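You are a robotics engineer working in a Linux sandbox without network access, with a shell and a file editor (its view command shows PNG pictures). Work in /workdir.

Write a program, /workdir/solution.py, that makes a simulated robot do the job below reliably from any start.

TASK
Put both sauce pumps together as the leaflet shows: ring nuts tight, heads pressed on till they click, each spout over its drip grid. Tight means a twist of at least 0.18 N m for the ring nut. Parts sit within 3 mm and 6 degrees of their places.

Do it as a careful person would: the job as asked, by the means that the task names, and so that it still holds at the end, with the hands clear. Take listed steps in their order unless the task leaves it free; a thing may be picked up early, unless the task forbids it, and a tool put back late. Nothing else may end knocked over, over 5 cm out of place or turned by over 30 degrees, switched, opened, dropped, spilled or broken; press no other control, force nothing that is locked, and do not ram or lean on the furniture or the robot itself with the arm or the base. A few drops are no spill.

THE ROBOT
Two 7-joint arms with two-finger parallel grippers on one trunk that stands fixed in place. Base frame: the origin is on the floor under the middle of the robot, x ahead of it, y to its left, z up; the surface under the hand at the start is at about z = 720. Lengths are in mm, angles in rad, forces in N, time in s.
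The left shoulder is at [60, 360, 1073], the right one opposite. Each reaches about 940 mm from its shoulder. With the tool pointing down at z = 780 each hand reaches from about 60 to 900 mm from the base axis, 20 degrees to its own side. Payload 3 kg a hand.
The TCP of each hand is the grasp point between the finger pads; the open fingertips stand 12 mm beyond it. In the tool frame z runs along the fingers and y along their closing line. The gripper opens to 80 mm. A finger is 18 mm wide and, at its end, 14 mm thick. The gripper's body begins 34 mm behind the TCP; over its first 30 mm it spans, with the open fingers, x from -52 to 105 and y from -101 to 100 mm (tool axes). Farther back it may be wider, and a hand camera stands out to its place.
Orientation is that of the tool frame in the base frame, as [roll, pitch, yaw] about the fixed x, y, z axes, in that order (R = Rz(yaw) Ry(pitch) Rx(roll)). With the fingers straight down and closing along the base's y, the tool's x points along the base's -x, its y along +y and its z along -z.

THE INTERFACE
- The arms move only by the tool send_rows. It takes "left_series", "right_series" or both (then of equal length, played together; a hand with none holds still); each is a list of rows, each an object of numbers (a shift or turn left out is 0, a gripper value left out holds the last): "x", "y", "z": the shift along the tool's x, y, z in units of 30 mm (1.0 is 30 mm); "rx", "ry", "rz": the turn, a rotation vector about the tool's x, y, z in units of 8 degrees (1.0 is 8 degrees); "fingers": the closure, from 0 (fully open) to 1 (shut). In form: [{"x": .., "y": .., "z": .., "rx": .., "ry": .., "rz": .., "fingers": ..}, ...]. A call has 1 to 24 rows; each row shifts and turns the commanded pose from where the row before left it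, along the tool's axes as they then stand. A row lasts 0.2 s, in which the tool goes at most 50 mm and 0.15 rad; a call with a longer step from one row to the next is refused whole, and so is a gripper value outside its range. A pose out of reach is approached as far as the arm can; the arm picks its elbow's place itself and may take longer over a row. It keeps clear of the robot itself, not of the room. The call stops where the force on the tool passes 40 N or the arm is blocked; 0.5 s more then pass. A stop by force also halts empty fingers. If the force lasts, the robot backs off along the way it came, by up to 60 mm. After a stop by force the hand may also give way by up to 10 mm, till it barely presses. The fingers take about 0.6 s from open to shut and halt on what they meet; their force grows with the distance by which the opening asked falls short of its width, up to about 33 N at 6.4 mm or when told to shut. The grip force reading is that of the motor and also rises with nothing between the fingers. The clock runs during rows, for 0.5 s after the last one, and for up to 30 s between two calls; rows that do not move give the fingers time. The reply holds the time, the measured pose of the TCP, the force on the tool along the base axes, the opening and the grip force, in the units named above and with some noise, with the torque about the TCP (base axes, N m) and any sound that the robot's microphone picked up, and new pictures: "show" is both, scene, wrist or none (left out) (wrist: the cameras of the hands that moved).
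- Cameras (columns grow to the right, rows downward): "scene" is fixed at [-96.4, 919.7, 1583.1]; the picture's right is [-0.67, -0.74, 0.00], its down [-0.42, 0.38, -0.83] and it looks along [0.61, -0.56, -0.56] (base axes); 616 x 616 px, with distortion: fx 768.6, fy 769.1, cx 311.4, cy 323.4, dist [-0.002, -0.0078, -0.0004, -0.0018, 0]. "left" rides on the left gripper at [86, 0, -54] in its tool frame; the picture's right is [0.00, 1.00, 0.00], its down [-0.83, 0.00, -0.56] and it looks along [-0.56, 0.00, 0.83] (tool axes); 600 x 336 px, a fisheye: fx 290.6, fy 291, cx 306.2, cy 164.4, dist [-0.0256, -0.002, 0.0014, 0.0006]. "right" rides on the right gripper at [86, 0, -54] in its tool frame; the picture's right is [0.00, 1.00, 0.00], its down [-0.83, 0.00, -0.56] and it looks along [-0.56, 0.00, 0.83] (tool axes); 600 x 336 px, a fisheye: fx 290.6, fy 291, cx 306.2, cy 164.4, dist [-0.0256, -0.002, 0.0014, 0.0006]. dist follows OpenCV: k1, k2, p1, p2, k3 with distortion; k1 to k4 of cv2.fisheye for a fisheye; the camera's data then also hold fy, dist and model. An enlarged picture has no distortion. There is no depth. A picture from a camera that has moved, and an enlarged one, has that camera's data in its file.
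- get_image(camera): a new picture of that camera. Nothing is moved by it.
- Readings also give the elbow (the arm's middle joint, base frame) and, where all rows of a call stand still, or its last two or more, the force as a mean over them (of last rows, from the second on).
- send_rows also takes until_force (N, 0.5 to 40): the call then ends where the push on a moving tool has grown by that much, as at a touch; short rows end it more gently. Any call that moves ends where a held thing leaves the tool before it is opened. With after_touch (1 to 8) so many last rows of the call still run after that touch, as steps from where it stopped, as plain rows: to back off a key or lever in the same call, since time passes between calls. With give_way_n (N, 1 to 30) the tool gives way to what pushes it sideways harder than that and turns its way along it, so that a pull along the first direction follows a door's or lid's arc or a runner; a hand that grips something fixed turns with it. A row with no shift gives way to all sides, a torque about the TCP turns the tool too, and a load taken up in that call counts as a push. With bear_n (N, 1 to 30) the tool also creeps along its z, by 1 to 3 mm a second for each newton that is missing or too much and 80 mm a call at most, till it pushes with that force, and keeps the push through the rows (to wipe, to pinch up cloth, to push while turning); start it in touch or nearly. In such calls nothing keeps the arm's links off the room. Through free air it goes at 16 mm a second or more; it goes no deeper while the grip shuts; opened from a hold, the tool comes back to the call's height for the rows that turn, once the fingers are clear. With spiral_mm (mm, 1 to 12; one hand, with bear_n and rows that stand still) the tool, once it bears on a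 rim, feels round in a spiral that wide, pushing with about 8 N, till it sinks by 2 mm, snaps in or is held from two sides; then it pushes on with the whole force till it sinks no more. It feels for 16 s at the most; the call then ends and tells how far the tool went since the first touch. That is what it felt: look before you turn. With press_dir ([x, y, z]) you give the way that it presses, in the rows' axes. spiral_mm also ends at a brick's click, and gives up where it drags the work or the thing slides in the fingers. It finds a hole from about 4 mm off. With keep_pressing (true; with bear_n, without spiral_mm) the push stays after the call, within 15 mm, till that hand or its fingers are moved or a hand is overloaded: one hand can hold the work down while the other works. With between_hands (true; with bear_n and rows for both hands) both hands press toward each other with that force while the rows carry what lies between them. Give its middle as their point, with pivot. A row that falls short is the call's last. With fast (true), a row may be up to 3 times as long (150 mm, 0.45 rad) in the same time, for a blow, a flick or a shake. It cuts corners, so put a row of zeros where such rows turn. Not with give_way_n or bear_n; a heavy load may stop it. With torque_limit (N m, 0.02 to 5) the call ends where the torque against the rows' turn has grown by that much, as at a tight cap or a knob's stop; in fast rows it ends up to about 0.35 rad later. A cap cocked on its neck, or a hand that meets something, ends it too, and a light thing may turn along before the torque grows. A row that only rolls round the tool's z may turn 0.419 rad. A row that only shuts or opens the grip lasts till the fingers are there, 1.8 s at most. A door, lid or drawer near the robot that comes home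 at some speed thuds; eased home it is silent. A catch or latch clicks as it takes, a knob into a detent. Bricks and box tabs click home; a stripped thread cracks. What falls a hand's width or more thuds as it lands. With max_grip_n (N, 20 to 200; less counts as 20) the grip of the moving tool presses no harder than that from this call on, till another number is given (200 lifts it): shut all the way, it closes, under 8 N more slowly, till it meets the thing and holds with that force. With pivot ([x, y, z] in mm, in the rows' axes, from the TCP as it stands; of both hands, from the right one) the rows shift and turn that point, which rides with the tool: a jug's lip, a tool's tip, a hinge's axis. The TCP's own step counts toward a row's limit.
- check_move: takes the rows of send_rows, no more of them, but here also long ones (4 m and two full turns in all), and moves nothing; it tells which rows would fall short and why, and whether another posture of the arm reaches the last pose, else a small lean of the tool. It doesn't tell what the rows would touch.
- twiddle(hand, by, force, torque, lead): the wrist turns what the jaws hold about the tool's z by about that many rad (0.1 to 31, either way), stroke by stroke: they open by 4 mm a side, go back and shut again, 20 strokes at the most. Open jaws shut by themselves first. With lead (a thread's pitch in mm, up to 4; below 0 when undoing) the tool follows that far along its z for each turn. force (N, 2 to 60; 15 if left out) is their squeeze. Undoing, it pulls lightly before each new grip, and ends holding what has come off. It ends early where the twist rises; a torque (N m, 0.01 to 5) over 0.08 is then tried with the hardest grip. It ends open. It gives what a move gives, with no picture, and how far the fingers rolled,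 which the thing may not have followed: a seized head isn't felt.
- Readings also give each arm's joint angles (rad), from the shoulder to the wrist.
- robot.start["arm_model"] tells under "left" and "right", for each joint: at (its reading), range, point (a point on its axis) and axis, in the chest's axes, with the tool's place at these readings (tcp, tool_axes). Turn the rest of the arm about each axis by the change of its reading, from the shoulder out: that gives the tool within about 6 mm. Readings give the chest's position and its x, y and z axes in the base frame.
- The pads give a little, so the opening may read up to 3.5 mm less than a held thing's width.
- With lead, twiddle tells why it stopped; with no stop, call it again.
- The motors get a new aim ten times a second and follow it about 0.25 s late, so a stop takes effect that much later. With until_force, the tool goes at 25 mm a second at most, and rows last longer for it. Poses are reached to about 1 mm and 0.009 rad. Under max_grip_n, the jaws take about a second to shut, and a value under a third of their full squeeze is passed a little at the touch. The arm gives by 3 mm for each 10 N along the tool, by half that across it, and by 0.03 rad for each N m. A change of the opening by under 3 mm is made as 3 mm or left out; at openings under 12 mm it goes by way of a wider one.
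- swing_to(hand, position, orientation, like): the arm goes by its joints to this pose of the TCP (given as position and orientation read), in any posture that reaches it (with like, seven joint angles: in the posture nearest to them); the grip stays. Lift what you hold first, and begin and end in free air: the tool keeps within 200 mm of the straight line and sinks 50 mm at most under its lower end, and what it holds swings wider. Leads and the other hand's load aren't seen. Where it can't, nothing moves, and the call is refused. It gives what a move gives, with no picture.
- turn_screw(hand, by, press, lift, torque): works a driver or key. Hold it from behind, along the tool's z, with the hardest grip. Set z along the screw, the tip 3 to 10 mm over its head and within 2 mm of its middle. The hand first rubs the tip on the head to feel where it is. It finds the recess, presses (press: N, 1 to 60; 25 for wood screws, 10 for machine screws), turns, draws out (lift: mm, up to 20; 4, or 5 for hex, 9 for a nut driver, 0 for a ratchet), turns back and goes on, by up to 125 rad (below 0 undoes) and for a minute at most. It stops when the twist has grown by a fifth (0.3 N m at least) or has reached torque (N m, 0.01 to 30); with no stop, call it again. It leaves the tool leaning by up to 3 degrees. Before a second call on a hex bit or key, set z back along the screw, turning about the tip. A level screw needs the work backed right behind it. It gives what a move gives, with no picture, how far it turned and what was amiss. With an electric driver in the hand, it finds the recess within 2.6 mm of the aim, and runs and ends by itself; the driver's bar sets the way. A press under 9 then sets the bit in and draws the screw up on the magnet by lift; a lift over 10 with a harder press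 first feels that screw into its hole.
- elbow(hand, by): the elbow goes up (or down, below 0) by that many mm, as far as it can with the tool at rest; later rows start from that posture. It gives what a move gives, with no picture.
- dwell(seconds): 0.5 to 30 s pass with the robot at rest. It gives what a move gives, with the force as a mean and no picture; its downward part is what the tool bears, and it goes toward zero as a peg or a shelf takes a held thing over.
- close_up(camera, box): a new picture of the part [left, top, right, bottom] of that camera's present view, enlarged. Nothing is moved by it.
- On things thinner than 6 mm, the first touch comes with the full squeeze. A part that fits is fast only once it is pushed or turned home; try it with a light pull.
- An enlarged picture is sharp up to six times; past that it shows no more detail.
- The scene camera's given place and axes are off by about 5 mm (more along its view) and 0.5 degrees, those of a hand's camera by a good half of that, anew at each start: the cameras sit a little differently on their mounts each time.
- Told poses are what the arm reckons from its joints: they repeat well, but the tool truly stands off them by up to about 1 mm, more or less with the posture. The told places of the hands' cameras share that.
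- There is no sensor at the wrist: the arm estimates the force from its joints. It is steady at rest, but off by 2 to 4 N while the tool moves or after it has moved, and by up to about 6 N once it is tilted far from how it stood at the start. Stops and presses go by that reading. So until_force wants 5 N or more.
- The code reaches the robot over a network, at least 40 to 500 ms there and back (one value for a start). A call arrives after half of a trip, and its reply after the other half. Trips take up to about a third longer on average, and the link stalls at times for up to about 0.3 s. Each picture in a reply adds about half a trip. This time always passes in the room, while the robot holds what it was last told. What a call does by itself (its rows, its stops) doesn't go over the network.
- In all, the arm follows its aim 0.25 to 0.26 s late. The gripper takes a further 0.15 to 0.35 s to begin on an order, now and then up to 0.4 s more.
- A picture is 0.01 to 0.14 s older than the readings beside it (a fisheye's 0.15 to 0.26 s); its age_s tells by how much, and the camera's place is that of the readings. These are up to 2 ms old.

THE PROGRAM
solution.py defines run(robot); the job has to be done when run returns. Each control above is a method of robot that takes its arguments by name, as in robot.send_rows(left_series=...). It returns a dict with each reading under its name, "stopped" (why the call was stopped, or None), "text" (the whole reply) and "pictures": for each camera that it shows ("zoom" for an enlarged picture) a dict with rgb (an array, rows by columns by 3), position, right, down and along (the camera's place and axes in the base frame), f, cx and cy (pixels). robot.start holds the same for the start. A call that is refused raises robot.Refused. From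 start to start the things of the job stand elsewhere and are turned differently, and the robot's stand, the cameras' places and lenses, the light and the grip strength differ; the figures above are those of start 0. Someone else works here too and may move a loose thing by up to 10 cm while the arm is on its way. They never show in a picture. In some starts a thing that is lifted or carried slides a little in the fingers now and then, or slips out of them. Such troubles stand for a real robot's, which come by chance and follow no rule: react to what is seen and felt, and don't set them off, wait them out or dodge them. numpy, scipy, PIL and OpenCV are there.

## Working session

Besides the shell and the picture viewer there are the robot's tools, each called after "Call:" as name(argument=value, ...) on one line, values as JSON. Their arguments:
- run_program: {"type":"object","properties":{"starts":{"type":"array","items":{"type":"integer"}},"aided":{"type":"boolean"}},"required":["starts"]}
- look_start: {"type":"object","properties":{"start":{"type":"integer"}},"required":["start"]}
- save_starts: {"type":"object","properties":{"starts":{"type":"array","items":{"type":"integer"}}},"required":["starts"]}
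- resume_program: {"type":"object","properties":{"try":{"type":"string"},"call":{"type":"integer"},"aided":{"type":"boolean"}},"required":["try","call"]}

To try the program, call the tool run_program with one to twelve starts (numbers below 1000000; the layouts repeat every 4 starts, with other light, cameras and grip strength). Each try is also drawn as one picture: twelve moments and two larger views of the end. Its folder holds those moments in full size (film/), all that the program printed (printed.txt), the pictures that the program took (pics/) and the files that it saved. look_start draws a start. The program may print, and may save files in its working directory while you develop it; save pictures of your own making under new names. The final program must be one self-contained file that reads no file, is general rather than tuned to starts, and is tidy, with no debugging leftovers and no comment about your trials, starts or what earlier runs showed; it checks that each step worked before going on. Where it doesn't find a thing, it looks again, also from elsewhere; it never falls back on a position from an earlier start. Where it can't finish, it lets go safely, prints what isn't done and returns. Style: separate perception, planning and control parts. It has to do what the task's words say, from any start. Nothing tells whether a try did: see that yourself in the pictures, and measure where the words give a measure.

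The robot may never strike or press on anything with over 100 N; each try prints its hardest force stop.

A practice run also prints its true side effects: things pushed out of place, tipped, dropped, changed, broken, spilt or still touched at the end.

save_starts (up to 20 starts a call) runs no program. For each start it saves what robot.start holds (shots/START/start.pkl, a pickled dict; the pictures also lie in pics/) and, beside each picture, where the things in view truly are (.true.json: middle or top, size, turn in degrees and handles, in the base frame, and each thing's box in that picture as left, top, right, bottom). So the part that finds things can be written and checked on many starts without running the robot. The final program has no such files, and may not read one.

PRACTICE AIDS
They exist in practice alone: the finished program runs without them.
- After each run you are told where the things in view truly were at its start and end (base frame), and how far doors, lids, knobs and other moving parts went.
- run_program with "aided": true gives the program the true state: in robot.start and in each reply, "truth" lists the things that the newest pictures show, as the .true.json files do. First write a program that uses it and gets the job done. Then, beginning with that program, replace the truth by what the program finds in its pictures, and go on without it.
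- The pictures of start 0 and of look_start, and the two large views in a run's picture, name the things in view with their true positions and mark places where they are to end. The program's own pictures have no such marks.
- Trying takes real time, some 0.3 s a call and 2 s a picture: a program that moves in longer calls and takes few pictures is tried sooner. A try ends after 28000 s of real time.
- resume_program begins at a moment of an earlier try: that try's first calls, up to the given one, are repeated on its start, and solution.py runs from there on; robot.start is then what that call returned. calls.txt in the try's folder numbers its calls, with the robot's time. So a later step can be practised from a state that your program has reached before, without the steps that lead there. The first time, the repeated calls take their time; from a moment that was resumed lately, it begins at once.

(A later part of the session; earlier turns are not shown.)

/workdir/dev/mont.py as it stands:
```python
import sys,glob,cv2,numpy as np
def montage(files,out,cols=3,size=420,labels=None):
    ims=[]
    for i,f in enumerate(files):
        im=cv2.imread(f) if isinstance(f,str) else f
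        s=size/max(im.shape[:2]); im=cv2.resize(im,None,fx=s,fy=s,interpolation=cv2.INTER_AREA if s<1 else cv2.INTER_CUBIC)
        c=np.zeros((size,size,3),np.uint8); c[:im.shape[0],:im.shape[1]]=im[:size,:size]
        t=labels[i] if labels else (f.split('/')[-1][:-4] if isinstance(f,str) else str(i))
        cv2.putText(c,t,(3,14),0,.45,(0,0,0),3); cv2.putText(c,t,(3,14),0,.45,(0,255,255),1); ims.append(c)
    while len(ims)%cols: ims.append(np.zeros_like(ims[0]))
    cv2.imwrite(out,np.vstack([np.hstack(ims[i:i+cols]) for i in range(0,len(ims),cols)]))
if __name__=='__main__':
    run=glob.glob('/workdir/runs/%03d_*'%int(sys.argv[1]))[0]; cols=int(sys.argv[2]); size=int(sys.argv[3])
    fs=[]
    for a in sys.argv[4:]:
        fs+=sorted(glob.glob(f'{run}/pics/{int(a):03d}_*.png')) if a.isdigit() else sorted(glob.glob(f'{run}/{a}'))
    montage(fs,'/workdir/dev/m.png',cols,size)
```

```bash
cd /workdir; cat src/h_job.py; cat dev/tail.py dev/xd.py dev/build.py
```

```text
# ======================================================================================
# CONTROL 3: fitting a part
# ======================================================================================

CLUTCH_GRIP, TIGHT_TORQUE, STOP_TORQUE = 20, 0.25, 0.38
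LEAST_TURN, TEST_TURN, MOST_STROKES = 800, 24, 26


class Fitting:
    """One step of the leaflet on one pump, from fetching the part to checking its place."""

    def __init__(self, bench, pump, step):
        self.bench, self.scene, self.pump, self.step = bench, bench.scene, pump, step
        self.guide, self.fast, self.turned = pump.parts[step.guide], False, 0
        self.hand = self.part = self.transfer = self.spin = self.landing = None

    def carry_out(self):
        if self.step.name in self.pump.parts:
            self.take_hold_again()
        elif not self.bring():
            return self.check()
        self.fasten()
        self.bench.let_go(self.hand, self.part)
        self.check()

    def bring(self):
        """Brings the part to its stop, and returns whether it is still held; it may have fallen the last of the way."""
        self.fetch()
        try:
            self.line_up()
            self.insert()
        except Slip:
            if np.linalg.norm((self.part.pose.p - self.place(0, self.guide).p)[:2]) > 15:
                raise
            self.hand.open(self.hand.gape)
            self.part.pose = self.place(self.step.stop, self.guide)
        held, self.hand.load, self.landing = self.hand.load is not None, None, self.part.pose @ self.transfer.grasp
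        self.part.pose, self.part.seat = self.place(self.step.rest, self.guide), self.pump.seat(self.step, self.step.rest)
        self.pump.parts[self.step.name] = self.part
        return held

    def place(self, height, base):
        return self.pump.pose(self.step, height, base) @ self.spin

    def over(self, height):
        """The tool's pose that has the load on its way in, at that height."""
        return self.hand.holding(self.place(height, self.guide))

    def fetch(self):
        passed = [self.guide] if self.step.guide == "plunger" else []
        goal = Goal(self.pump.pose(self.step, self.step.stop, self.guide), passed)
        self.transfer = self.bench.fetch(self.step.kinds[self.pump.tint], goal)
        self.hand, self.part, self.spin = self.transfer.hand, self.transfer.part, goal.pose.inverse() @ self.transfer.goal
        self.bench.target, self.fast, self.turned = self.transfer.goal @ self.transfer.grasp, not self.step.fastened, 0

    def see_guide(self, views, reach):
        """Corrects the guide's place from views, and returns whether they show it."""
        pose, score = refit(self.guide, views, self.scene, reach)
        note("guide", Part(self.guide.kind, pose), views[-1], self.scene.bodies(self.guide), self.guide.pose, score)  #dev
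        if score > GOOD_MATCH:
            self.scene.put(self.guide, pose.at_height(self.guide.pose.p[2]))
        return score > GOOD_MATCH

    def line_up(self):
        """Brings the part over its way in, seeing both in the same pictures from ever nearer."""
        hand, mouth, seen, views = self.hand, self.step.mouth, False, []
        self.bench.travel(hand, self.over(mouth + 70))
        for gap in (70, 38, 8):
            hand.trim(self.over(mouth + gap), 1.2 if gap < 70 else 3)
            both = np.vstack([self.part.outline(), self.guide.outline(self.guide.shape.height - 30)])
            view = hand.photograph(None if gap == 70 or self.guide is self.scene.station else both)
            self.bench.check_load(hand, view, 9 if gap == 70 else 6)
            view.screens.append(Body(self.part.shape, self.part.pose))
            views.append(view)
            seen |= self.see_guide(views[-2:], 2 if seen else 6)
            if gap < 70 and not seen:
                self.scene.forget(self.scene.station)
                raise Setback(f"the {self.guide.kind.name} does not show where it should")
            self.check_room()
        hand.trim(self.over(mouth + 3))

    def check_room(self):
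        """Makes sure that the hand can still take the part to its stop, if that has slid in the fingers."""
        slide, passed = self.hand.hold @ self.transfer.grasp, [self.guide] * (self.step.guide == "plunger")
        if slide.distance(Pose()) > 3 or slide.angle(Pose()) > 4:
            if hand_cost(self.hand, self.over(self.step.stop), Relief(self.scene, self.part, *passed)) == np.inf:
                raise Setback(f"the {self.part.kind.name} has slid too far in the fingers")

    def lower(self):
        """Lowers the part, slowly where it may touch, and returns whether it got to its stop."""
        hand, step = self.hand, self.step
        legs = [(step.mouth - 6, 1.0), (step.stop + 5, 3.0)] if step.mouth - step.stop > 12 else []
        legs.append((step.stop - 5 * step.lands, 1.0))
        touched = any(hand.feel(self.over(height), pace) for height, pace in legs if self.over(height).p[2] < hand.pose.p[2])
        if not touched and hand.pose.p[2] > self.over(step.stop + 1).p[2]:
            touched = hand.feel(self.over(step.stop), 1.0)
        short = hand.pose.p[2] - self.over(step.stop).p[2]
        note("lowered", step.name, touched, "short %.1f" % short, hand.force)  #dev
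        return short < (3.5 if step.lands else 1.5)

    def insert(self):
        """Takes the part down to its stop, feeling round for the way in if it catches."""
        if not self.lower():
            self.hand.press(8, spiral_mm=3)
            self.scene.put(self.guide, self.guide.pose.shifted((self.hand.pose.p - self.over(0).p) * [1, 1, 0]))
            if not self.lower():
                raise Setback(f"the {self.part.kind.name} does not go to its place")

    def take_hold_again(self):
        """Grips the part once more as it was gripped when it landed."""
        self.hand.open(self.transfer.width + 2 * FINGER_PLAY)
        self.bench.travel(self.hand, self.landing.raised(50))
        self.hand.trim(self.landing.raised(35))
        if self.hand.feel(self.landing.raised(-2), 3.0):
            raise Setback(f"the fingers met something beside the {self.part.kind.name}")

    def fasten(self):
        if self.step.fastened:
            self.hand.shut(self.transfer.width, FULL_GRIP)
        if self.part.kind is NUT:
            self.screw_down()
        elif self.part.kind in HEADS.values():
            self.press_on()

    def screw_down(self):
        """Turns the nut down with a light grip, which slips before the thread is strained.

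        Once the nut seems tight, slow turns with the full grip have to bear that out."""
        hand, centre, start, signs = self.hand, self.part.pose.p, self.landing, 0
        hand.press(5, rows=3)
        for stroke in range(MOST_STROKES):
            new_signs = self.twist(centre, TEST_TURN, 1) if signs else self.twist(centre, NUT.stroke, 6)
            signs = signs + new_signs if new_signs and self.turned > LEAST_TURN else 0
            self.fast = signs >= 4
            if self.fast:
                return
            hand.orbit(start.turned(about("z", wrap(hand.pose.yaw - start.yaw)), centre), start, centre, 6)
            if not stroke:
                start = self.deepest(start)
            hand.trim(start, 0.9)
            hand.shut(self.transfer.width, FULL_GRIP if signs else CLUTCH_GRIP)
        raise Setback("the ring nut does not come tight")

    def deepest(self, pose):
        """The pose, lowered till the open hand's palm nearly touches the plunger's stem."""
        self.hand.feel(pose.raised(-6), 0.5)
        note("deepest", self.hand.pose.p[2] - self.scene.height, pose.p[2] - self.scene.height)  #dev
        return pose.at_height(self.hand.pose.p[2] + 0.4)

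    def twist(self, centre, turn, pace):
        """Turns the nut on and lets it go. Returns 2 if its torque stopped the hand, 1 if that was high, else 0."""
        hand, start = self.hand, self.hand.aim
        stopped = hand.orbit(start, start.turned(about("z", -turn), centre), centre, pace, torque_limit=STOP_TORQUE)
        self.turned, torque = self.turned + turn, hand.moment[2]
        hand.open(hand.gape)
        note("twist", turn, "%.2f - %.2f" % (torque, hand.moment[2]))  #dev
        return 2 if stopped else int(torque - hand.moment[2] > TIGHT_TORQUE)

    def press_on(self):
        """Turns the spout to the front and presses the head ever harder, till it clicks."""
        hand, error = self.hand, wrap(self.place(0, self.guide).yaw - self.part.pose.yaw)
        if abs(error) > 2:
            hand.move(hand.pose.turned(about("z", error), self.part.pose.p))
        hand.clicked = self.fast
        for force in (12, 18, 24, 30, 30):
            if not hand.clicked:
                hand.press(force, rows=5)
        if not hand.clicked:
            hand.glide([hand.pose.raised(-10)], 0.5)
        note("clicked", hand.clicked, hand.pose.p[2] - self.landing.p[2])  #dev
        hand.press(3, rows=3)
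        self.fast = hand.clicked
        if not self.fast:
            raise Setback("the head does not click")

    def review(self, view):
        """Whether a view shows the part, and whether at its place, measured from the datum in the same picture."""
        part, known = self.part, self.pump.parts[self.step.datum]
        datum = Part(known.kind, known.pose)
        datum.seat, (datum.pose, score) = known.seat, refit(known, [view], self.scene, 6)
        note("datum", datum, view, self.scene.bodies(known), known.pose, score)  #dev
        if known is self.scene.station and score > 0.75:
            self.scene.put(known, datum.pose.at_height(known.pose.p[2]))
        place = self.place(self.step.rest, datum if score > GOOD_MATCH else known)
        if part.kind in (BALL, SPRING):
            seen = score > GOOD_MATCH and (holds_ball(datum, view) if part.kind is BALL else holds_spring(datum, place, view))
            return seen, seen
        score = find_near(part, place, view, self.scene.bodies())
        note("review", part, view, self.scene.bodies(), place, score)  #dev
        return score > GOOD_MATCH, score > FIRM_MATCH and sits_at(part, place, view)

    def check(self):
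        """Looks at the part, from several sides if need be. If it is amiss, the step is set up to be done again."""
        hand, part, datum, sights, found = self.hand, self.part, self.pump.parts[self.step.datum], [], None
        inside = part.kind in (BALL, SPRING)
        for span in (190, 150, 240):
            if inside:
                self.bench.look_at(hand, datum.pose.apply(80 * UP), slant=10 * (part.kind is SPRING), span=span - 40)
            else:
                self.bench.look_at(hand, part.middle, slant=45, span=span + 50 * (datum.kind is STATION), avoid=sights)
            shown = datum.outline(80) if inside else np.vstack([part.outline(), datum.outline(datum.shape.height - 30)])
            view = hand.photograph(None if datum.kind is STATION else shown)
            seen, right = self.review(view)
            found, part.pose = part.pose if seen else found, self.place(self.step.rest, self.guide)
            if right and self.fast:
                return
            sights.append(unit(part.middle - view.camera.p))
        part.pose = found or part.pose
        if not found or not self.step.fastened:
            del self.pump.parts[self.step.name]
            part.seat = None
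        if not found:
            self.scene.forget(part)
        raise Setback(f"the {part.kind.name} is not seen at its place")


# ======================================================================================
# THE JOB
# ======================================================================================

ATTEMPTS = 8


class Job:
    """The leaflet's steps in their order, each on both pumps."""

    def __init__(self, robot):
        self.bench, self.pumps = Bench(robot), []

    def find_pumps(self):
        views, scene = self.bench.survey(), self.bench.scene
        if scene.station is None:
            raise Setback("the sauce station is nowhere to be seen")
        self.pumps = [Pump(scene.station, side, scene.label_tint(views, side)) for side in (1, -1)]

    def persist(self, fitting):
        """Carries a step out, taking it up anew after each setback, and returns whether it is done."""
        self.bench.scene.mishaps = []
        for attempt in range(ATTEMPTS):
            try:
                if attempt:
                    self.bench.free_hands()
                    self.bench.seek(SURVEY_TURNS[(attempt - 1) % len(SURVEY_TURNS)])
                fitting.carry_out()
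                return True
            except Setback as setback:
                note("SETBACK", setback)  #dev
                if self.bench.target and not isinstance(setback, Slip):
                    self.bench.scene.mishaps.append(self.bench.target)
                print(f"{fitting.step.name} of the {fitting.pump.tint} pump: {setback}")
        self.bench.free_hands()
        return False

    def work(self):
        """Takes each pump as far as it will go."""
        if not self.pumps:  #dev
            self.find_pumps()  #dev
        self.find_pumps()  #final
        for step, pump in itertools.product(LEAFLET, self.pumps):
            checkpoint(self) if pump.to_do[:1] == [step] else 0  #dev
            if pump.to_do[:1] == [step] and self.persist(Fitting(self.bench, pump, step)):
                pump.to_do.remove(step)
        checkpoint(self)  #dev

    def withdraw(self):
        """Lets go of everything and takes the hands clear."""
        if any(pump.to_do for pump in self.pumps):
            self.bench.free_hands()
        for hand in self.bench.hands:
            self.bench.park(hand)

    def report(self):
        left = [f"{step.name} of the {pump.tint} pump" for pump in self.pumps for step in pump.to_do]
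        if left or not self.pumps:
            return "Not done: " + (", ".join(left) or "everything") + "."
        return "Both pumps are put together."


def run(robot):
    job = Job(robot)
    for phase in (job.work, job.withdraw):
        try:
            phase()
        except Setback as setback:
            print(f"Stopped: {setback}.")
    print(job.report())


# ---------------- development harness ----------------
import os, pickle, time, traceback, copyreg, sys
np.set_printoptions(precision=2, suppress=True, linewidth=200)
DEV = dict(n=0, t=0.0, pic=0, base=0)
_KINDS = {k.name: k for k in [STATION] + [k for k, _ in INVENTORY]}
_LOG = None


def log(*a):
    global _LOG
    _LOG = _LOG or open('log.txt', 'a', buffering=1)
    print(f"[{DEV['n']}|{DEV['t']:.0f}]", *a, file=_LOG)


def _draw(view, body, others, before):
    im = view.rgb[..., ::-1].copy()
    for pose, col in ((body.pose, (0, 255, 0)),):
        b = Body(body.shape, pose)
        P, T, w = view.edges(b, [o for o in others if o is not body], 7 / view.scale(b.middle))
        for u in view.project(P):
            cv2.circle(im, (int(u[0] * 16), int(u[1] * 16)), 12, col, -1, cv2.LINE_AA, 4)
    return im


def note(what, *a):
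    if what == 'route':
        for T in a[0]:
            p, q = T.part.pose @ T.grasp, T.goal @ T.grasp
            log('  route', T.part.kind.name, T.hand.side, 'cost %.1f tilt %.0f yaw %.0f->%.0f' % (T.cost, np.degrees(np.arcsin(-T.grasp.R[2, 0])), wrap(p.yaw + 180), wrap(q.yaw + 180)), 'to', T.goal.p.round())
    elif what == 'survey':
        log('* survey', *a[:2])
        with open(f"survey{DEV['n']:04d}.pkl", 'wb') as f:
            _Pick(f).dump([v.raw for v in a[2]])
    elif len(a) >= 5 and isinstance(a[1], View):
        body, view, others, before, score = a[:5]
        DEV['pic'] += 1
        name = f"o{DEV['n']:04d}_{DEV['pic'] % 10}"
        cv2.imwrite(name + '.jpg', _draw(view, body, others, before), [1, 92])
        d = body.pose.p - before.p
        r = np.degrees(rotation_vector(body.pose.R @ before.R.T))
        log(f'* {what} {body.kind.name} {score:.2f} at', body.pose.p.round(1), 'moved', d.round(1), 'turned', r.round(1), 'lean %.1f' % body.pose.lean, name, *a[5:])
        with open(name + '.pkl', 'wb') as f:
            _Pick(f).dump(dict(body=body, before=before, others=list(others), view=_slim(view)))
    else:
        log('*', what, *a)


def _slim(view):
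    c = view.tool @ view.lens
    return dict(picture=dict(jpg=cv2.imencode('.png', view.rgb)[1] if False else None, position=c.p, right=c.R[:, 0], down=c.R[:, 1], along=c.R[:, 2], f=view.focal, cx=view.centre[0], cy=view.centre[1]),
                file=getattr(view, 'file', None), tool=view.tool, opening=view.screens[0].shape.solids[0].high[1] * -2, mount=view.mount)


_view_init = View.__init__


def _init(self, picture, *a):
    _view_init(self, picture, *a)
    self.file = picture.get('file')
    self.raw = ({k: v for k, v in picture.items() if k != 'rgb'}, a[0], a[1], 'left' if a[0].p[1] > -999 and a[2] is DEV.get('left_mount') else id(a[2]))


View.__init__ = _init


_photograph = Hand.photograph


def _photo(self, *a):
    view = _photograph(self, *a)
    with open(f"v{DEV['n']:04d}.pkl", 'wb') as f:
        _Pick(f).dump(_slim(view))
    return view


Hand.photograph = _photo


class _Pick(pickle.Pickler):
    def persistent_id(self, o):
        if isinstance(o, Kind): return ('kind', o.name)
        if isinstance(o, Step): return ('step', LEAFLET.index(o))
        if isinstance(o, Spy): return ('robot', 0)
        if isinstance(o, Shape):
            for k in _KINDS.values():
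                if k.shape is o: return ('shape', k.name)
        if isinstance(o, type) and globals().get(o.__name__) is o and o.__module__ == Pose.__module__: return ('class', o.__name__)
        return None


class _Unpick(pickle.Unpickler):
    def persistent_load(self, i):
        return {'step': lambda: LEAFLET[i[1]], 'kind': lambda: _KINDS[i[1]], 'shape': lambda: _KINDS[i[1]].shape, 'robot': lambda: DEV.get('robot'), 'class': lambda: globals()[i[1]]}[i[0]]()


def checkpoint(job, tag=''):
    with open(f"job{DEV['n']:04d}.pkl", 'wb') as f:
        _Pick(f).dump(job)
    log('==== checkpoint', 18 - sum(len(p.to_do) for p in job.pumps), tag, 'call', DEV['n'], 'real %.0f cpu %.0f' % (time.time() - DEV['t0'], time.process_time()))


class Spy:
    def __init__(self, robot):
        self.r, self.start, self.Refused = robot, robot.start, robot.Refused

    def __getattr__(self, name):
        def call(**k):
            try:
                r = getattr(self.r, name)(**k)
            except self.r.Refused as e:
                log('REFUSED', name, e); raise
            DEV['n'] += 1
            DEV['t'] = r.get('time', DEV['t'])
            for key, pic in (r.get('pictures') or {}).items():
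                pic['file'] = os.path.abspath(f"p{DEV['n']:04d}_{key}.jpg")
                cv2.imwrite(pic['file'], np.asarray(pic['rgb'])[..., ::-1], [1, 97])
            h = k.get('hand') or ('left' if 'left_series' in k else 'right' if 'right_series' in k else None)
            if h:
                rows = k.get(h + '_series', [])
                opts = {a: b for a, b in k.items() if a not in ('hand', 'position', 'orientation', 'like', h + '_series')}
                if rows and 'fingers' in rows[-1]: opts['fingers'] = round(rows[-1]['fingers'], 2)
                extra = ' | '.join(l for l in r['text'].split('\n') if l and not l.startswith(('time', 'left_', 'right_', 'chest', 'stopped', 'hardest')) and 'joints allow' not in l)
                if rows != [{}] or extra or r['stopped']:
                    log(name[:5], h[0], len(rows), opts or '', np.array(r[h + '_position']), 'F', np.array(r[h + '_contact_force']), 'M', np.array(r[h + '_moment']), 'w', r[h + '_grip_width'],
                        'STOP:' + r['stopped'] if r['stopped'] else '', extra, np.array(r[h + '_joint angles']).round(1) if name == 'swing_to' or len(rows) > 8 and not opts else '')
            return r
        return call


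_run = run


def run(robot):
    DEV['t0'] = time.time()
    spy = DEV['robot'] = Spy(robot)
    try:
        if RESUME:
            with open(RESUME, 'rb') as f:
                job = _Unpick(f).load()
            DEV['n'] = int(RESUME[-8:-4])
            if hasattr(job, 'done'):
                for k, p in enumerate(job.pumps): p.to_do = LEAFLET[(job.done + 1 - k) // 2:]
                for h in job.bench.hands: h.slipped = False
                for p in job.bench.scene.bodies(): p.pose.R = Rotation.from_matrix(p.pose.R).as_matrix()
                del job.done
            exec(RESUME_CODE or 'job.work()', globals(), dict(job=job))
        else:
            _run(spy)
    except Exception:
        log(traceback.format_exc()); print(traceback.format_exc()[-600:])
    log('END real %.0f cpu %.0f' % (time.time() - DEV['t0'], time.process_time()))
    print('\n' * 1200)

_move, _dropped, _rng = Hand.move, set(), None
def _dropping(self, *goals):
    global _rng
    _rng = _rng or np.random.default_rng(int(abs(sum(DEV['robot'].start['left_position'])) * 10))
    part = self.load
    if part and len(goals) > 6 and DEV.get('task') not in _dropped:
        _dropped.add(DEV.get('task'))
        if _rng.random() < (0.8 if part.kind is SPRING else 0.3 if part.kind.lying or part.kind is BALL else 0.15):
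            k = int(_rng.integers(2, max(len(goals) * 0.6, 3)))
            _move(self, *goals[:k])
            if part.kind.lying and _rng.random() < 0.85:
                pivot = part.middle
                _move(self, self.aim.turned(rotation(self.aim.R[:, 1] * math.radians(_rng.choice([-1, 1]) * (50 if part.kind is COLLAR else 28))), pivot))
            log('* DROP', part.kind.name, part.pose.p.round(), 'lean %.0f' % part.pose.lean)
            self.send([{"fingers": max(1 - (self.grip + 25) / 80, 0)}])
            self.slipped = True
            raise Slip('dropped on purpose')
    return _move(self, *goals)
Hand.move = _dropping
_persist = Job.persist
def _p(self, fitting):
    DEV['task'] = id(fitting.step), fitting.pump.side
    return _persist(self, fitting)
Job.persist = _p
import glob,sys,re
# build.py | build.py final | build.py + extra.py | build.py RUN CALL [extra.py]
src=''.join(open(f).read() for f in sorted(glob.glob('/workdir/src/[a-y]_*.py')))
a=sys.argv[1:]
if a[:1]==['final']:
    src=''.join(l for l in src.splitlines(True) if not l.rstrip().endswith('#dev')).replace('  #final','')
else:
    src=''.join(l for l in src.splitlines(True) if not l.rstrip().endswith('#final'))
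    res=None; extra=open(a[-1]).read() if a and a[-1].endswith('.py') else ''
    if a and a[0]!='+':
        res=glob.glob(f'/workdir/runs/{a[0]}*/job{int(a[1]):04d}.pkl')[0]
    src+=open('/workdir/dev/tail.py').read()+extra+f'\nRESUME={res!r}\nRESUME_CODE={"experiment(job)" if "def experiment" in extra else None!r}\n'
open('/workdir/solution.py','w').write(src); compile(src,'s','exec'); print(len(src.splitlines()),'lines')
```

```bash
cd /workdir; cat dev/s.sh dev/n.sh dev/m.py dev/env.py; W=230 dev/s.sh 025_start36 1034 1100
```

```text
#!/bin/bash
# s.sh run from to : condensed log
awk -F'[][|]' -v a=${2:-0} -v b=${3:-99999} '$2+0>=a && $2+0<=b' /workdir/runs/$1*/log.txt | sed -e 's/  */ /g' -e 's/\[ /[/g' -e 's/np.float64//g' -e 's/ moved / d/' -e 's/ turned / r/' | cut -c1-${W:-170}
#!/bin/bash
# n.sh run from to : notes only
W=400 /workdir/dev/s.sh "$@" | grep -E "\* |route|====|REFUSED|STOP|heard|Error|Trace" | sed -e 's/ lean / l/' -e 's/portion //; s/the force on the tool changed by as much as was asked.*//' -e 's/ r\[[^]]*\]//' -e 's/ real .*//' | cut -c1-${W:-130}
import sys,glob,cv2,numpy as np,os
# usage: m.py run size cols names...
run=glob.glob(f'/workdir/runs/{sys.argv[1]}*')[0]; size,cols=int(sys.argv[2]),int(sys.argv[3]); ims=[]
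for n in sys.argv[4:]:
    if ':' in n: r,n=n.split(':'); run=glob.glob(f'/workdir/runs/{r}*')[0]
    f=sorted(glob.glob(f'{run}/{n}*.jpg')+glob.glob(f'{run}/{n}*.png'))[0]; im=cv2.imread(f); im=cv2.resize(im,(size,size*im.shape[0]//im.shape[1]),interpolation=cv2.INTER_AREA)
    c=np.zeros((size,size,3),np.uint8); c[:im.shape[0]]=im[:size]; cv2.putText(c,os.path.basename(f)[:-4],(4,14),0,.45,(0,255,255),1); ims.append(c)
while len(ims)%cols: ims.append(ims[0]*0)
cv2.imwrite('/workdir/dev/m.png',np.vstack([np.hstack(ims[i:i+cols]) for i in range(0,len(ims),cols)]))
import glob,pickle,json,time,sys
for _f in sorted(glob.glob('/workdir/src/[a-y]_*.py')): exec(compile(open(_f).read(),_f,'exec'))
from mont import montage
np.set_printoptions(precision=2,suppress=True,linewidth=170)
def draw(view,bodies,others=(),scale=1,color=(0,255,0)):
    im=cv2.resize(view.rgb[...,::-1].copy(),None,fx=scale,fy=scale,interpolation=cv2.INTER_CUBIC)
    for b in bodies:
        P,T,w=view.edges(b,others,5/view.scale(b.middle))
        for u in view.project(P):
            u=(u+.5)*scale-.5; cv2.circle(im,(int(u[0]*16),int(u[1]*16)),10,color,-1,cv2.LINE_AA,4)
    return im
def truth(s): return json.load(open(glob.glob(f'/workdir/shots/{s}/pics/*scene*.true.json')[0]))['things']
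def survey_views(s):
    mounts={'left':Pose(),'right':Pose()}; V=[]
    for n in (4,8,11,15,18,21,25,28,31):
        d=pickle.load(open(f'/workdir/runs/010_start{s}/v{n:03d}.pkl','rb')); h=d['cam']; st=d['state']
        tp=Pose(st[h+'_position'],Rotation.from_euler('xyz',st[h+'_orientation']).as_matrix())
        s0=pickle.load(open(f'/workdir/shots/{s}/start.pkl','rb')); lens=Pose(s0[h+'_position'],Rotation.from_euler('xyz',s0[h+'_orientation']).as_matrix()).local(s0['pictures'][h]['position'])
        tp=tp.shifted(d['pic']['position']-tp.apply(lens)); V.append(View(d['pic'],tp,80,mounts[h]))
    return V,mounts

KINDS={k.name:k for k in [STATION]+[k for k,_ in INVENTORY]}

def layout(i):
    P,g=pickle.load(open(f'/workdir/dev/lay{i}.pkl','rb')); sc=Scene(); P=[Part(KINDS[n],Pose(p,R)) for n,p,R in P]; sc.station,sc.parts,sc.ground=P[0],P[1:],g; return sc

exec(open('/workdir/dev/tail.py').read().split('def checkpoint')[0].replace('isinstance(o, Spy)','False'))
def note(*a): pass
def case(run,name):
    d=_Unpick(open(glob.glob(f'/workdir/runs/{run}*/{name}*.pkl')[0],'rb')).load(); v=d['view']; pic=v['picture']; pic['rgb']=cv2.imread(v['file'])[...,::-1].copy()
    d['view']=View(pic,v['tool'],v['opening'],v['mount']); return d
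def job_at(run,n): return _Unpick(open(glob.glob(f'/workdir/runs/{run}*/job{n:04d}.pkl')[0],'rb')).load()
def survey_of(run,k=0):
    raw=_Unpick(open(sorted(glob.glob(f'/workdir/runs/{run}*/survey*.pkl'))[k],'rb')).load(); mounts={}; V=[]
    for pic,tool,opening,mid in raw:
        pic=dict(pic); pic['rgb']=cv2.imread(pic['file'])[...,::-1].copy(); V.append(View(pic,tool,opening,mounts.setdefault(mid,Pose())))
    return V,list(mounts.values())
def errors(scene,lay):
    out=[]
    for t in truth(lay):
        c=np.array(t['centre'])[:2]; P=[p for p in [scene.station]+scene.parts if p.kind.name.split()[-1]==t['name'].split()[-1] and 'head' not in p.kind.name]
        if P:
            e=min((p.pose.p[:2]-c for p in P),key=np.linalg.norm); out.append((t['name'],e))
    return out
def full_views(run,calls,job):
    """views of whole-frame pictures rebuilt from the saved camera data"""
    d=glob.glob(f'/workdir/runs/{run}*')[0]; V=[]
    for n,side in calls:
        if os.path.exists(f'{d}/v{n:04d}.pkl'):
            v=_Unpick(open(f'{d}/v{n:04d}.pkl','rb')).load(); pic=v['picture']; pic['rgb']=cv2.imread(v['file'])[...,::-1].copy(); V.append(View(pic,v['tool'],v['opening'],v['mount'])); continue
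        hand=job.bench.hands[side=='l']
        k=sorted(glob.glob(d+'/p*_zoom.jpg')).index(f'{d}/p{n:04d}_zoom.jpg'); pic=json.load(open(sorted(glob.glob(d+'/pics/*_zoom.json'),key=lambda f:int(os.path.basename(f).split('_')[0]))[k])); pic['rgb']=cv2.imread(f'{d}/p{n:04d}_zoom.jpg')[...,::-1].copy()
        raw=[r for r in _Unpick(open(sorted(glob.glob(d+'/survey*.pkl'))[0],'rb')).load()][0 if side=='r' else -1]
        rel=raw[1].R.T@camera_pose(raw[0]).R; cam=camera_pose(pic); R=cam.R@rel.T
        told=raw[1].local(raw[0]['position'])
        V.append(View(pic,Pose(cam.p-R@told,R),60,hand.mount))
    return V
[1034|1586] * datum ring nut 0.84 at [799.2 127.2 829.3] d[1.8 -0.4 0.2] r[-0. -0. -0.] lean 0.0 o1034_5
[1034|1586] * review portion collar 1.01 at [798.6 127.6 856. ] d[-0.5 0.4 0.7] r[-0.5 -0.6 0. ] lean 0.8 o1034_6
[1034|1586] * offset [-0.7 0.5 0.6] across 0.1 along -1.1 yaw -0.0 lean 0.8
[1034|1586] ==== checkpoint 16 call 1034 real 2073 cpu 124
[1034|1586] route red head left cost 0.8 tilt 5 yaw -40->-7 to [793. 243. 888.]
[1035|1588] send_ l 1 [763.2 157.1 972.5] F [1.4 -1.1 -1.6] M [0.23 0.06 0.12] w 32.0 stops so far: 2, the hardest at 40 N 
[1036|1590] swing l 0 [534.5 -45.4 973.4] F [-0.1 -1. -1.8] M [0.18 -0.04 0.18] w 32.0 stops so far: 2, the hardest at 40 N [0.7 0.3 0. 1.9 -0. 0.9 0. ]
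[1037|1592] send_ l 3 [534.6 -46.1 889.4] F [0.6 -0.8 -0.6] M [0.14 -0.01 0.2 ] w 32.0 stops so far: 2, the hardest at 40 N 
[1038|1592] send_ l 1 [534.5 -45.9 889.3] F [1.1 -1.2 -1.1] M [0.12 0.03 0.21] w 32.0 stops so far: 2, the hardest at 40 N 
[1039|1592] * confirm red head 0.82 at [590.8 -83.2 722.7] d[-2.6 2.9 0. ] r[-0. -0. -0.5] lean 0.0 o1039_7
[1040|1594] send_ l 1 {'fingers': (0.4)} [534.5 -45.9 889.2] F [1.1 -1.3 -1.1] M [0.13 0.04 0.22] w 48.0 stops so far: 2, the hardest at 40 N 
[1041|1596] send_ l 4 [590.5 -82.7 781.8] F [0. -0.3 -1.1] M [0.1 0.03 0.15] w 48.0 stops so far: 2, the hardest at 40 N 
[1042|1597] send_ l 1 [590.5 -82.7 781.1] F [1.2 0.2 -0.6] M [0.2 0.09 0.19] w 48.0 stops so far: 2, the hardest at 40 N 
[1043|1598] send_ l 1 [590.5 -82.7 781.2] F [1.2 0.2 -0.6] M [0.21 0.1 0.2 ] w 48.0 stops so far: 2, the hardest at 40 N 
[1044|1598] * confirm red head 0.61 at [593.9 -85.4 722.7] d[3.2 -2.2 0. ] r[-0. -0. 0.9] lean 0.0 o1044_8
[1045|1600] send_ l 1 [593.8 -85.9 772.2] F [0. -1. -1.4] M [0.17 -0.06 0.16] w 48.0 stops so far: 2, the hardest at 40 N 
[1046|1602] send_ l 8 {'until_force': 7.0} [593.7 -85.6 739.6] F [0.7 -2. 1. ] M [0.24 -0.04 0.29] w 48.0 stops so far: 2, the hardest at 40 N 
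[1047|1603] send_ l 1 [594.4 -85.3 740.6] F [0.6 -1.6 -1.8] M [0.25 -0.05 0.24] w 48.0 stops so far: 2, the hardest at 40 N 
[1048|1604] send_ l 1 {'max_grip_n': 200, 'fingers': (0.58)} [594.4 -85.1 740.3] F [1.1 -2. -0.7] M [0.36 0.04 0.21] w 37.4 stops so far: 2, the hardest at 40 N 
[1049|1605] send_ l 1 [594.1 -85.1 770.1] F [1.1 -1.3 -1.7] M [0.17 0.04 0.22] w 37.4 stops so far: 2, the hardest at 40 N 
[1049|1605] * carry 23 [30. 30. 30. 30. 61. 116. 191. 241.]
[1050|1611] send_ l 23 [792. 243.7 982.8] F [1.5 -1.9 0.3] M [0.21 0.01 0.11] w 37.4 stops so far: 2, the hardest at 40 N [0.3 0.6 -0.1 1.4 0.1 1. -0. ]
[1051|1612] send_ l 1 [791.9 243.3 983. ] F [1.9 -1.7 0.2] M [0.19 0.04 0.12] w 37.4 stops so far: 2, the hardest at 40 N 
[1052|1613] send_ l 1 [791.9 243.3 983. ] F [1.9 -1.7 0.2] M [0.2 0.05 0.13] w 37.4 stops so far: 2, the hardest at 40 N 
[1053|1613] * in hand red head 0.55 at [791.3 243.5 965.6] d[-0.4 0.1 0.2] r[0.1 0.2 -0.2] lean 0.2 o1053_9
[1053|1613] * guide red plunger 0.67 at [793.4 244.1 815.7] d[0.1 0.7 0. ] r[-0. 0. -0.] lean 0.0 o1053_0
[1054|1614] send_ l 1 [793.1 244. 951. ] F [2.3 -0.5 -3.2] M [0.19 0.19 0.08] w 37.4 stops so far: 2, the hardest at 40 N 
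[1055|1616] send_ l 1 [793.2 244. 949.5] F [0.6 -2.1 -0.8] M [0.32 0.05 0.22] w 37.4 stops so far: 2, the hardest at 40 N 
[1056|1616] send_ l 1 [793.2 244. 949.5] F [0.6 -2.1 -0.9] M [0.33 0.06 0.22] w 37.4 stops so far: 2, the hardest at 40 N 
[1057|1616] * in hand red head 0.51 at [792.6 244.2 931.9] d[-0.1 0. -0.2] r[0. 0.3 -0.1] lean 0.0 o1057_1
[1057|1616] * guide red plunger 0.67 at [793.6 244.1 815.9] d[0.2 -0. 0.2] r[0. 0. 0.] lean 0.0 o1057_2
[1058|1618] send_ l 1 [794. 243.5 920.8] F [0.1 -1. -0.1] M [0.25 -0.08 0.16] w 37.4 stops so far: 2, the hardest at 40 N 
[1059|1619] send_ l 1 [793.9 243.6 919.5] F [0.9 -0.9 -2. ] M [0.16 0.03 0.25] w 37.4 stops so far: 2, the hardest at 40 N 
[1060|1620] send_ l 1 [793.9 243.5 919.4] F [0.9 -0.9 -2. ] M [0.18 0.02 0.25] w 37.4 stops so far: 2, the hardest at 40 N 
[1061|1620] * in hand red head 0.53 at [792.7 243.6 905. ] d[-0.6 -0. 3.1] r[-0.1 0.3 -0.1] lean 0.4 o1061_3
[1061|1620] * guide red plunger 0.35 at [793.8 243.9 815.8] d[0.2 -0.2 0.1] r[0. 0. 0.] lean 0.0 o1061_4
[1062|1622] send_ l 1 [795.5 244. 911.2] F [-1.7 -0.7 0.1] M [0.14 -0.31 0.23] w 37.4 stops so far: 2, the hardest at 40 N 
[1063|1623] send_ l 1 [794.3 243.6 911. ] F [-1.4 -0.6 -0.3] M [0.1 -0.24 0.18] w 37.4 stops so far: 2, the hardest at 40 N 
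[1064|1626] send_ l 14 {'until_force': 7.0} [794.3 243.4 902.4] F [-0.5 -0.1 1.2] M [0.12 -0.11 0.21] w 37.4 STOP:stopped in row 13 (left hand): the force on the tool changed by as much as was asked; the commanded pose now lies on
[1064|1626] * lowered head True short -0.2 [-0.5 -0.1 1.2]
[1065|1628] send_ l 1 {'max_grip_n': 200, 'fingers': 1.0} [794.4 243.4 902.4] F [-0.4 0. 1.3] M [0.13 -0.12 0.21] w 37.1 stops so far: 2, the hardest at 40 N 
[1066|1629] send_ l 5 {'bear_n': 12, 'press_dir': [0.10480716882888247, -0.0035728595896579703, 0.9944861447181789]} [794.8 243.7 902.2] F [-3.5 -0.7 11.8] M [0.17 -0.05 0.2 ] w 37.1 stops so far: 2, the hardest at 40 N 
[1067|1631] send_ l 5 {'bear_n': 18, 'press_dir': [0.1117659921512852, -0.003570136331191361, 0.9937281404514092]} [795.3 243.3 902.1] F [-2.9 -1.2 16.7] M [0.28 0.03 0.2 ] w 37.1 stops so far: 2, the hardest at 40 N 
[1068|1633] send_ l 5 {'bear_n': 24, 'press_dir': [0.11474668839366381, -0.0035689156605094186, 0.9933883733684906]} [795.8 243.2 901.8] F [-5.1 -1.3 23.5] M [0.39 0.12 0.21] w 37.1 stops so far: 2, the hardest at 40 N 
[1069|1635] send_ l 5 {'bear_n': 30, 'press_dir': [0.11474668839366381, -0.0035689156605094186, 0.9933883733684906]} [796.1 243.2 901.9] F [-7.4 -0.7 29.7] M [0.39 0.17 0.21] w 37.1 stops so far: 2, the hardest at 40 N 
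[1070|1636] send_ l 5 {'bear_n': 30, 'press_dir': [0.11673324714446584, -0.003568084034799824, 0.9931568948496655]} [796.4 243. 901.8] F [-6. -1.1 29.4] M [0.41 0.19 0.21] w 37.1 stops so far: 2, the hardest at 40 N 
[1071|1640] send_ l 20 [797.3 243.1 901.8] F [-3. -0.1 1.7] M [-0.03 -0.27 0.14] w 37.1 STOP:stopped in row 16 (left hand): the force on the tool passed its limit at 41 N (the readings are from after the stop); the commanded pose 
[1071|1640] * clicked False -3.905971627506574
[1072|1642] send_ l 3 {'bear_n': 3, 'press_dir': [0.12566686854972925, -0.0015800271547863854, 0.9920712381997049]} [797.3 243.2 901.8] F [-3.1 0.2 2.6] M [0.03 -0.26 0.16] w 37.1 stops so far: 3, the hardest at 41 N 
[1072|1642] * SETBACK the head does not click
[1073|1644] send_ l 1 {'fingers': (0.4)} [797.1 243.2 901.8] F [-1.1 -0.2 -1.9] M [0.04 -0.26 0.15] w 48.4 stops so far: 3, the hardest at 41 N 
[1074|1645] send_ l 1 [797.3 242.3 927. ] F [2.6 -1.8 -2.2] M [0.29 0.08 0.21] w 48.4 stops so far: 3, the hardest at 41 N 
[1075|1646] send_ l 1 [793.7 243.7 953. ] F [-0.2 0.1 -0.5] M [0.07 -0.11 0.29] w 48.4 stops so far: 3, the hardest at 41 N 
[1076|1647] send_ l 1 [793.7 243.1 940.3] F [0.3 0. -1. ] M [0.15 -0.08 0.12] w 48.4 stops so far: 3, the hardest at 41 N 
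[1077|1648] send_ l 1 [793.5 243.2 940.1] F [0.7 -0.3 -0.8] M [0.21 -0.03 0.09] w 48.4 stops so far: 3, the hardest at 41 N 
[1078|1649] send_ l 1 [793.4 244.1 940.3] F [0.4 -0.6 0.4] M [0.21 -0.08 0.2 ] w 48.4 stops so far: 3, the hardest at 41 N 
[1079|1652] send_ l 13 {'until_force': 7.0} [792.4 244.2 903.9] F [-0.7 -1.8 0.5] M [0.3 -0.09 0.32] w 48.4 stops so far: 3, the hardest at 41 N 
[1080|1654] send_ l 1 {'max_grip_n': 200, 'fingers': 1.0} [792.8 243.5 904.1] F [0.3 -0.4 0.2] M [0.1 0.03 0.19] w 37.1 stops so far: 3, the hardest at 41 N 
[1081|1656] send_ l 5 {'bear_n': 12, 'press_dir': [0.09087445682576006, 0.005569484149410477, 0.9958467823630965]} [794.4 243.8 903.5] F [-0.2 -1.1 11.7] M [0.18 -0.17 0.2 ] w 37.1 stops so far: 3, the hardest at 41 N 
[1082|1658] send_ l 5 {'bear_n': 18, 'press_dir': [0.09883836273068002, 0.005565240156574273, 0.9950879389052598]} [795. 243.4 903.3] F [-1.4 0. 17.6] M [0.14 -0.29 0.2 ] w 37.1 stops so far: 3, the hardest at 41 N 
[1083|1659] send_ l 5 {'bear_n': 24, 'press_dir': [0.10480716882888248, 0.005561823407396051, 0.9944770100321368]} [795.2 243.3 903.3] F [-3.3 1.4 24.2] M [0.1 0.01 0.2 ] w 37.1 stops so far: 3, the hardest at 41 N 
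[1084|1661] send_ l 5 {'bear_n': 30, 'press_dir': [0.1028179754151075, 0.0055629845772382416, 0.9946846319985704]} [795.1 243.3 903.2] F [-3. 1. 29.6] M [0.1 -0.04 0.19] w 37.1 stops so far: 3, the hardest at 41 N 
[1085|1663] send_ l 5 {'bear_n': 30, 'press_dir': [0.10779017041000748, 0.004565879207349017, 0.9941631817312716]} [795.1 243.3 903.2] F [-3.2 1. 29.5] M [0.09 -0.07 0.18] w 37.1 stops so far: 3, the hardest at 41 N 
[1086|1666] send_ l 20 [796.3 243.6 903.7] F [-1.3 1.1 3.6] M [-0.08 -0.19 0.01] w 37.1 STOP:stopped in row 12 (left hand): the force on the tool passed its limit at 41 N (the readings are from after the stop); the commanded pose 
[1086|1666] * clicked False -2.005971627506483
[1087|1667] send_ l 3 {'bear_n': 3, 'press_dir': [0.10977830083717481, 0.005558823161292619, 0.993940553630027]} [796.4 243.7 903.7] F [-1.2 1.5 2.6] M [-0.07 -0.18 0.02] w 37.1 stops so far: 4, the hardest at 41 N 
[1087|1667] * SETBACK the head does not click
[1088|1669] send_ l 1 {'fingers': (0.4)} [796.3 243.8 902.1] F [-0.2 0.2 -0.4] M [0.13 -0.15 0.09] w 48.0 stops so far: 4, the hardest at 41 N 
[1089|1670] send_ l 1 [796.2 244. 927.3] F [1.3 -1.3 0. ] M [0.31 0.02 0.23] w 48.0 stops so far: 4, the hardest at 41 N 
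[1090|1671] send_ l 1 [793.3 243.2 955.3] F [0.6 -0.6 -1.3] M [0.16 -0.07 0.12] w 48.0 stops so far: 4, the hardest at 41 N 
[1091|1672] send_ l 1 [793.4 243.7 940. ] F [0.4 -1.2 -0.2] M [0.13 -0.05 0.14] w 48.0 stops so far: 4, the hardest at 41 N 
[1092|1673] send_ l 1 [793.5 243.6 939.9] F [0.5 -1. -0.4] M [0.11 0. 0.14] w 48.0 stops so far: 4, the hardest at 41 N 
[1093|1674] send_ l 1 [793.4 243.5 941. ] F [0.9 0. -0.9] M [-0.02 0.02 0.18] w 48.0 stops so far: 4, the hardest at 41 N 
[1094|1677] send_ l 13 {'until_force': 7.0} [792.8 243.6 904.3] F [0.6 1.2 1.4] M [-0.01 0.04 0.25] w 48.0 stops so far: 4, the hardest at 41 N 
[1095|1679] send_ l 1 {'max_grip_n': 200, 'fingers': 1.0} [792.8 243.8 904.5] F [1.4 -0.8 0.2] M [0.15 0.12 0.28] w 36.7 stops so far: 4, the hardest at 41 N 
[1096|1681] send_ l 5 {'bear_n': 12, 'press_dir': [0.09386163047913684, 0.004572362108517698, 0.9955747525065844]} [794.1 243.2 904.3] F [0.7 -0.9 12.5] M [0.18 -0.11 0.28] w 36.7 stops so far: 4, the hardest at 41 N 
[1097|1683] send_ l 5 {'bear_n': 18, 'press_dir': [0.10480716882888248, 0.0035728595896579703, 0.9944861447181788]} [795. 243.6 904. ] F [-1.6 0.2 18.2] M [0.13 -0.08 0.27] w 36.7 stops so far: 4, the hardest at 41 N 
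[1098|1685] send_ l 5 {'bear_n': 24, 'press_dir': [0.10679594301412186, 0.0035720993743605647, 0.9942745429013978]} [795. 243.5 904. ] F [-2.6 1.2 24.5] M [0.16 -0.05 0.27] w 36.7 stops so far: 4, the hardest at 41 N 
[1099|1686] send_ l 5 {'bear_n': 30, 'press_dir': [0.1097783008371748, 0.0035709322616439727, 0.993949683388493]} [795.1 243.4 903.9] F [-4. 2.6 30.7] M [0.14 0.1 0.27] w 36.7 stops so far: 4, the hardest at 41 N 
[1100|1688] send_ l 5 {'bear_n': 30, 'press_dir': [0.11176599215128517, 0.0015826742349886284, 0.9937332932636931]} [795.1 243.6 903.9] F [-2.9 1.4 30.4] M [0.1 0.07 0.28] w 36.7 stops so far: 4, the hardest at 41 N 
```

```bash
cd /workdir; grep -n -E "head" runs/025_start36/log.txt | grep -v "send_" | cut -c1-200 | head -50; ls runs/025_start36 | grep -v -E "^(o|p|v|job)[0-9]" ; python3 dev/m.py 025_start36 600 2 p1039 p1044 p1057 p1061
```

```text
578:[521|739]   route red head right cost 1.2 tilt 5 yaw 69->-40 to [596. -88. 723.]
584:[526|751] * confirm red head 0.88 at [617.9 -64.6 722.7] moved [0.5 1.3 0. ] turned [ 0.  -0.  -0.2] lean 0.0 o0526_0
589:[531|756] * confirm red head 0.90 at [617.9 -64.2 722.7] moved [-0.   0.3  0. ] turned [ 0.  -0.  -0.1] lean 0.0 o0531_1
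597:[538|768] * in hand red head 0.68 at [597.3 -89.3 746.6] moved [ 1.3 -1.6 -0.6] turned [-2.6 -2.   0.6] lean 3.2 o0538_2
605:[546|779] * confirm red head 0.64 at [593.3 -86.1 722.7] moved [-2.7  1.9  0. ] turned [ 0.  -0.   0.3] lean 0.0 o0546_3
1199:[1034|1586]   route red head left cost 0.8 tilt 5 yaw -40->-7 to [793. 243. 888.]
1204:[1039|1592] * confirm red head 0.82 at [590.8 -83.2 722.7] moved [-2.6  2.9  0. ] turned [-0.  -0.  -0.5] lean 0.0 o1039_7
1209:[1044|1598] * confirm red head 0.61 at [593.9 -85.4 722.7] moved [ 3.2 -2.2  0. ] turned [-0.  -0.   0.9] lean 0.0 o1044_8
1219:[1053|1613] * in hand red head 0.55 at [791.3 243.5 965.6] moved [-0.4  0.1  0.2] turned [ 0.1  0.2 -0.2] lean 0.2 o1053_9
1224:[1057|1616] * in hand red head 0.51 at [792.6 244.2 931.9] moved [-0.1  0.  -0.2] turned [ 0.   0.3 -0.1] lean 0.0 o1057_1
1229:[1061|1620] * in hand red head 0.53 at [792.7 243.6 905. ] moved [-0.6 -0.   3.1] turned [-0.1  0.3 -0.1] lean 0.4 o1061_3
1234:[1064|1626] * lowered head True short -0.2 [-0.5 -0.1  1.2]
1244:[1072|1642] * SETBACK the head does not click
1261:[1087|1667] * SETBACK the head does not click
1278:[1102|1693] * SETBACK the head does not click
1293:[1115|1718] * SETBACK the head does not click
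1310:[1130|1744] * SETBACK the head does not click
1325:[1143|1767] * SETBACK the head does not click
1342:[1158|1793] * SETBACK the head does not click
1357:[1171|1817] * SETBACK the head does not click
1361:[1173|1820]   route yellow head left cost 1.9 tilt 10 yaw -90->23 to [799. 128. 888.]
1366:[1178|1828] * confirm yellow head 0.90 at [652.2 464.8 722.7] moved [ 0.1 -1.2  0. ] turned [-0.  -0.   0.3] lean 0.0 o1178_5
1370:[1182|1832] * confirm yellow head 0.91 at [652.4 465.  722.7] moved [0.2 0.2 0. ] turned [-0.  -0.  -0.7] lean 0.0 o1182_6
1379:[1190|1846] * in hand yellow head 0.60 at [801.6 128.3 962.9] moved [ 2.2  1.1 -0.5] turned [-0.4 -0.5 -0.3] lean 0.7 o1190_7
1384:[1194|1849] * in hand yellow head 0.63 at [800.6 128.2 931.2] moved [ 0.2  0.1 -0.3] turned [-0.   0.1  0.1] lean 0.2 o1194_9
1390:[1199|1854] * in hand yellow head 0.62 at [800.4 128.4 901.4] moved [ 0.2 -0.  -0.1] turned [-0.1  0.1  0.1] lean 0.3 o1199_1
1396:[1203|1860] * lowered head True short 0.7 [1.9 0.2 0.6]
1409:[1214|1875] * review yellow head 0.79 at [800.1 128.5 881.1] moved [-0.   0.4  1.5] turned [-1.   0.1  0.8] lean 0.9 o1214_4
calls.txt
film
film.png
log.txt
pics
printed.txt
solution.py
survey0034.pkl
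```

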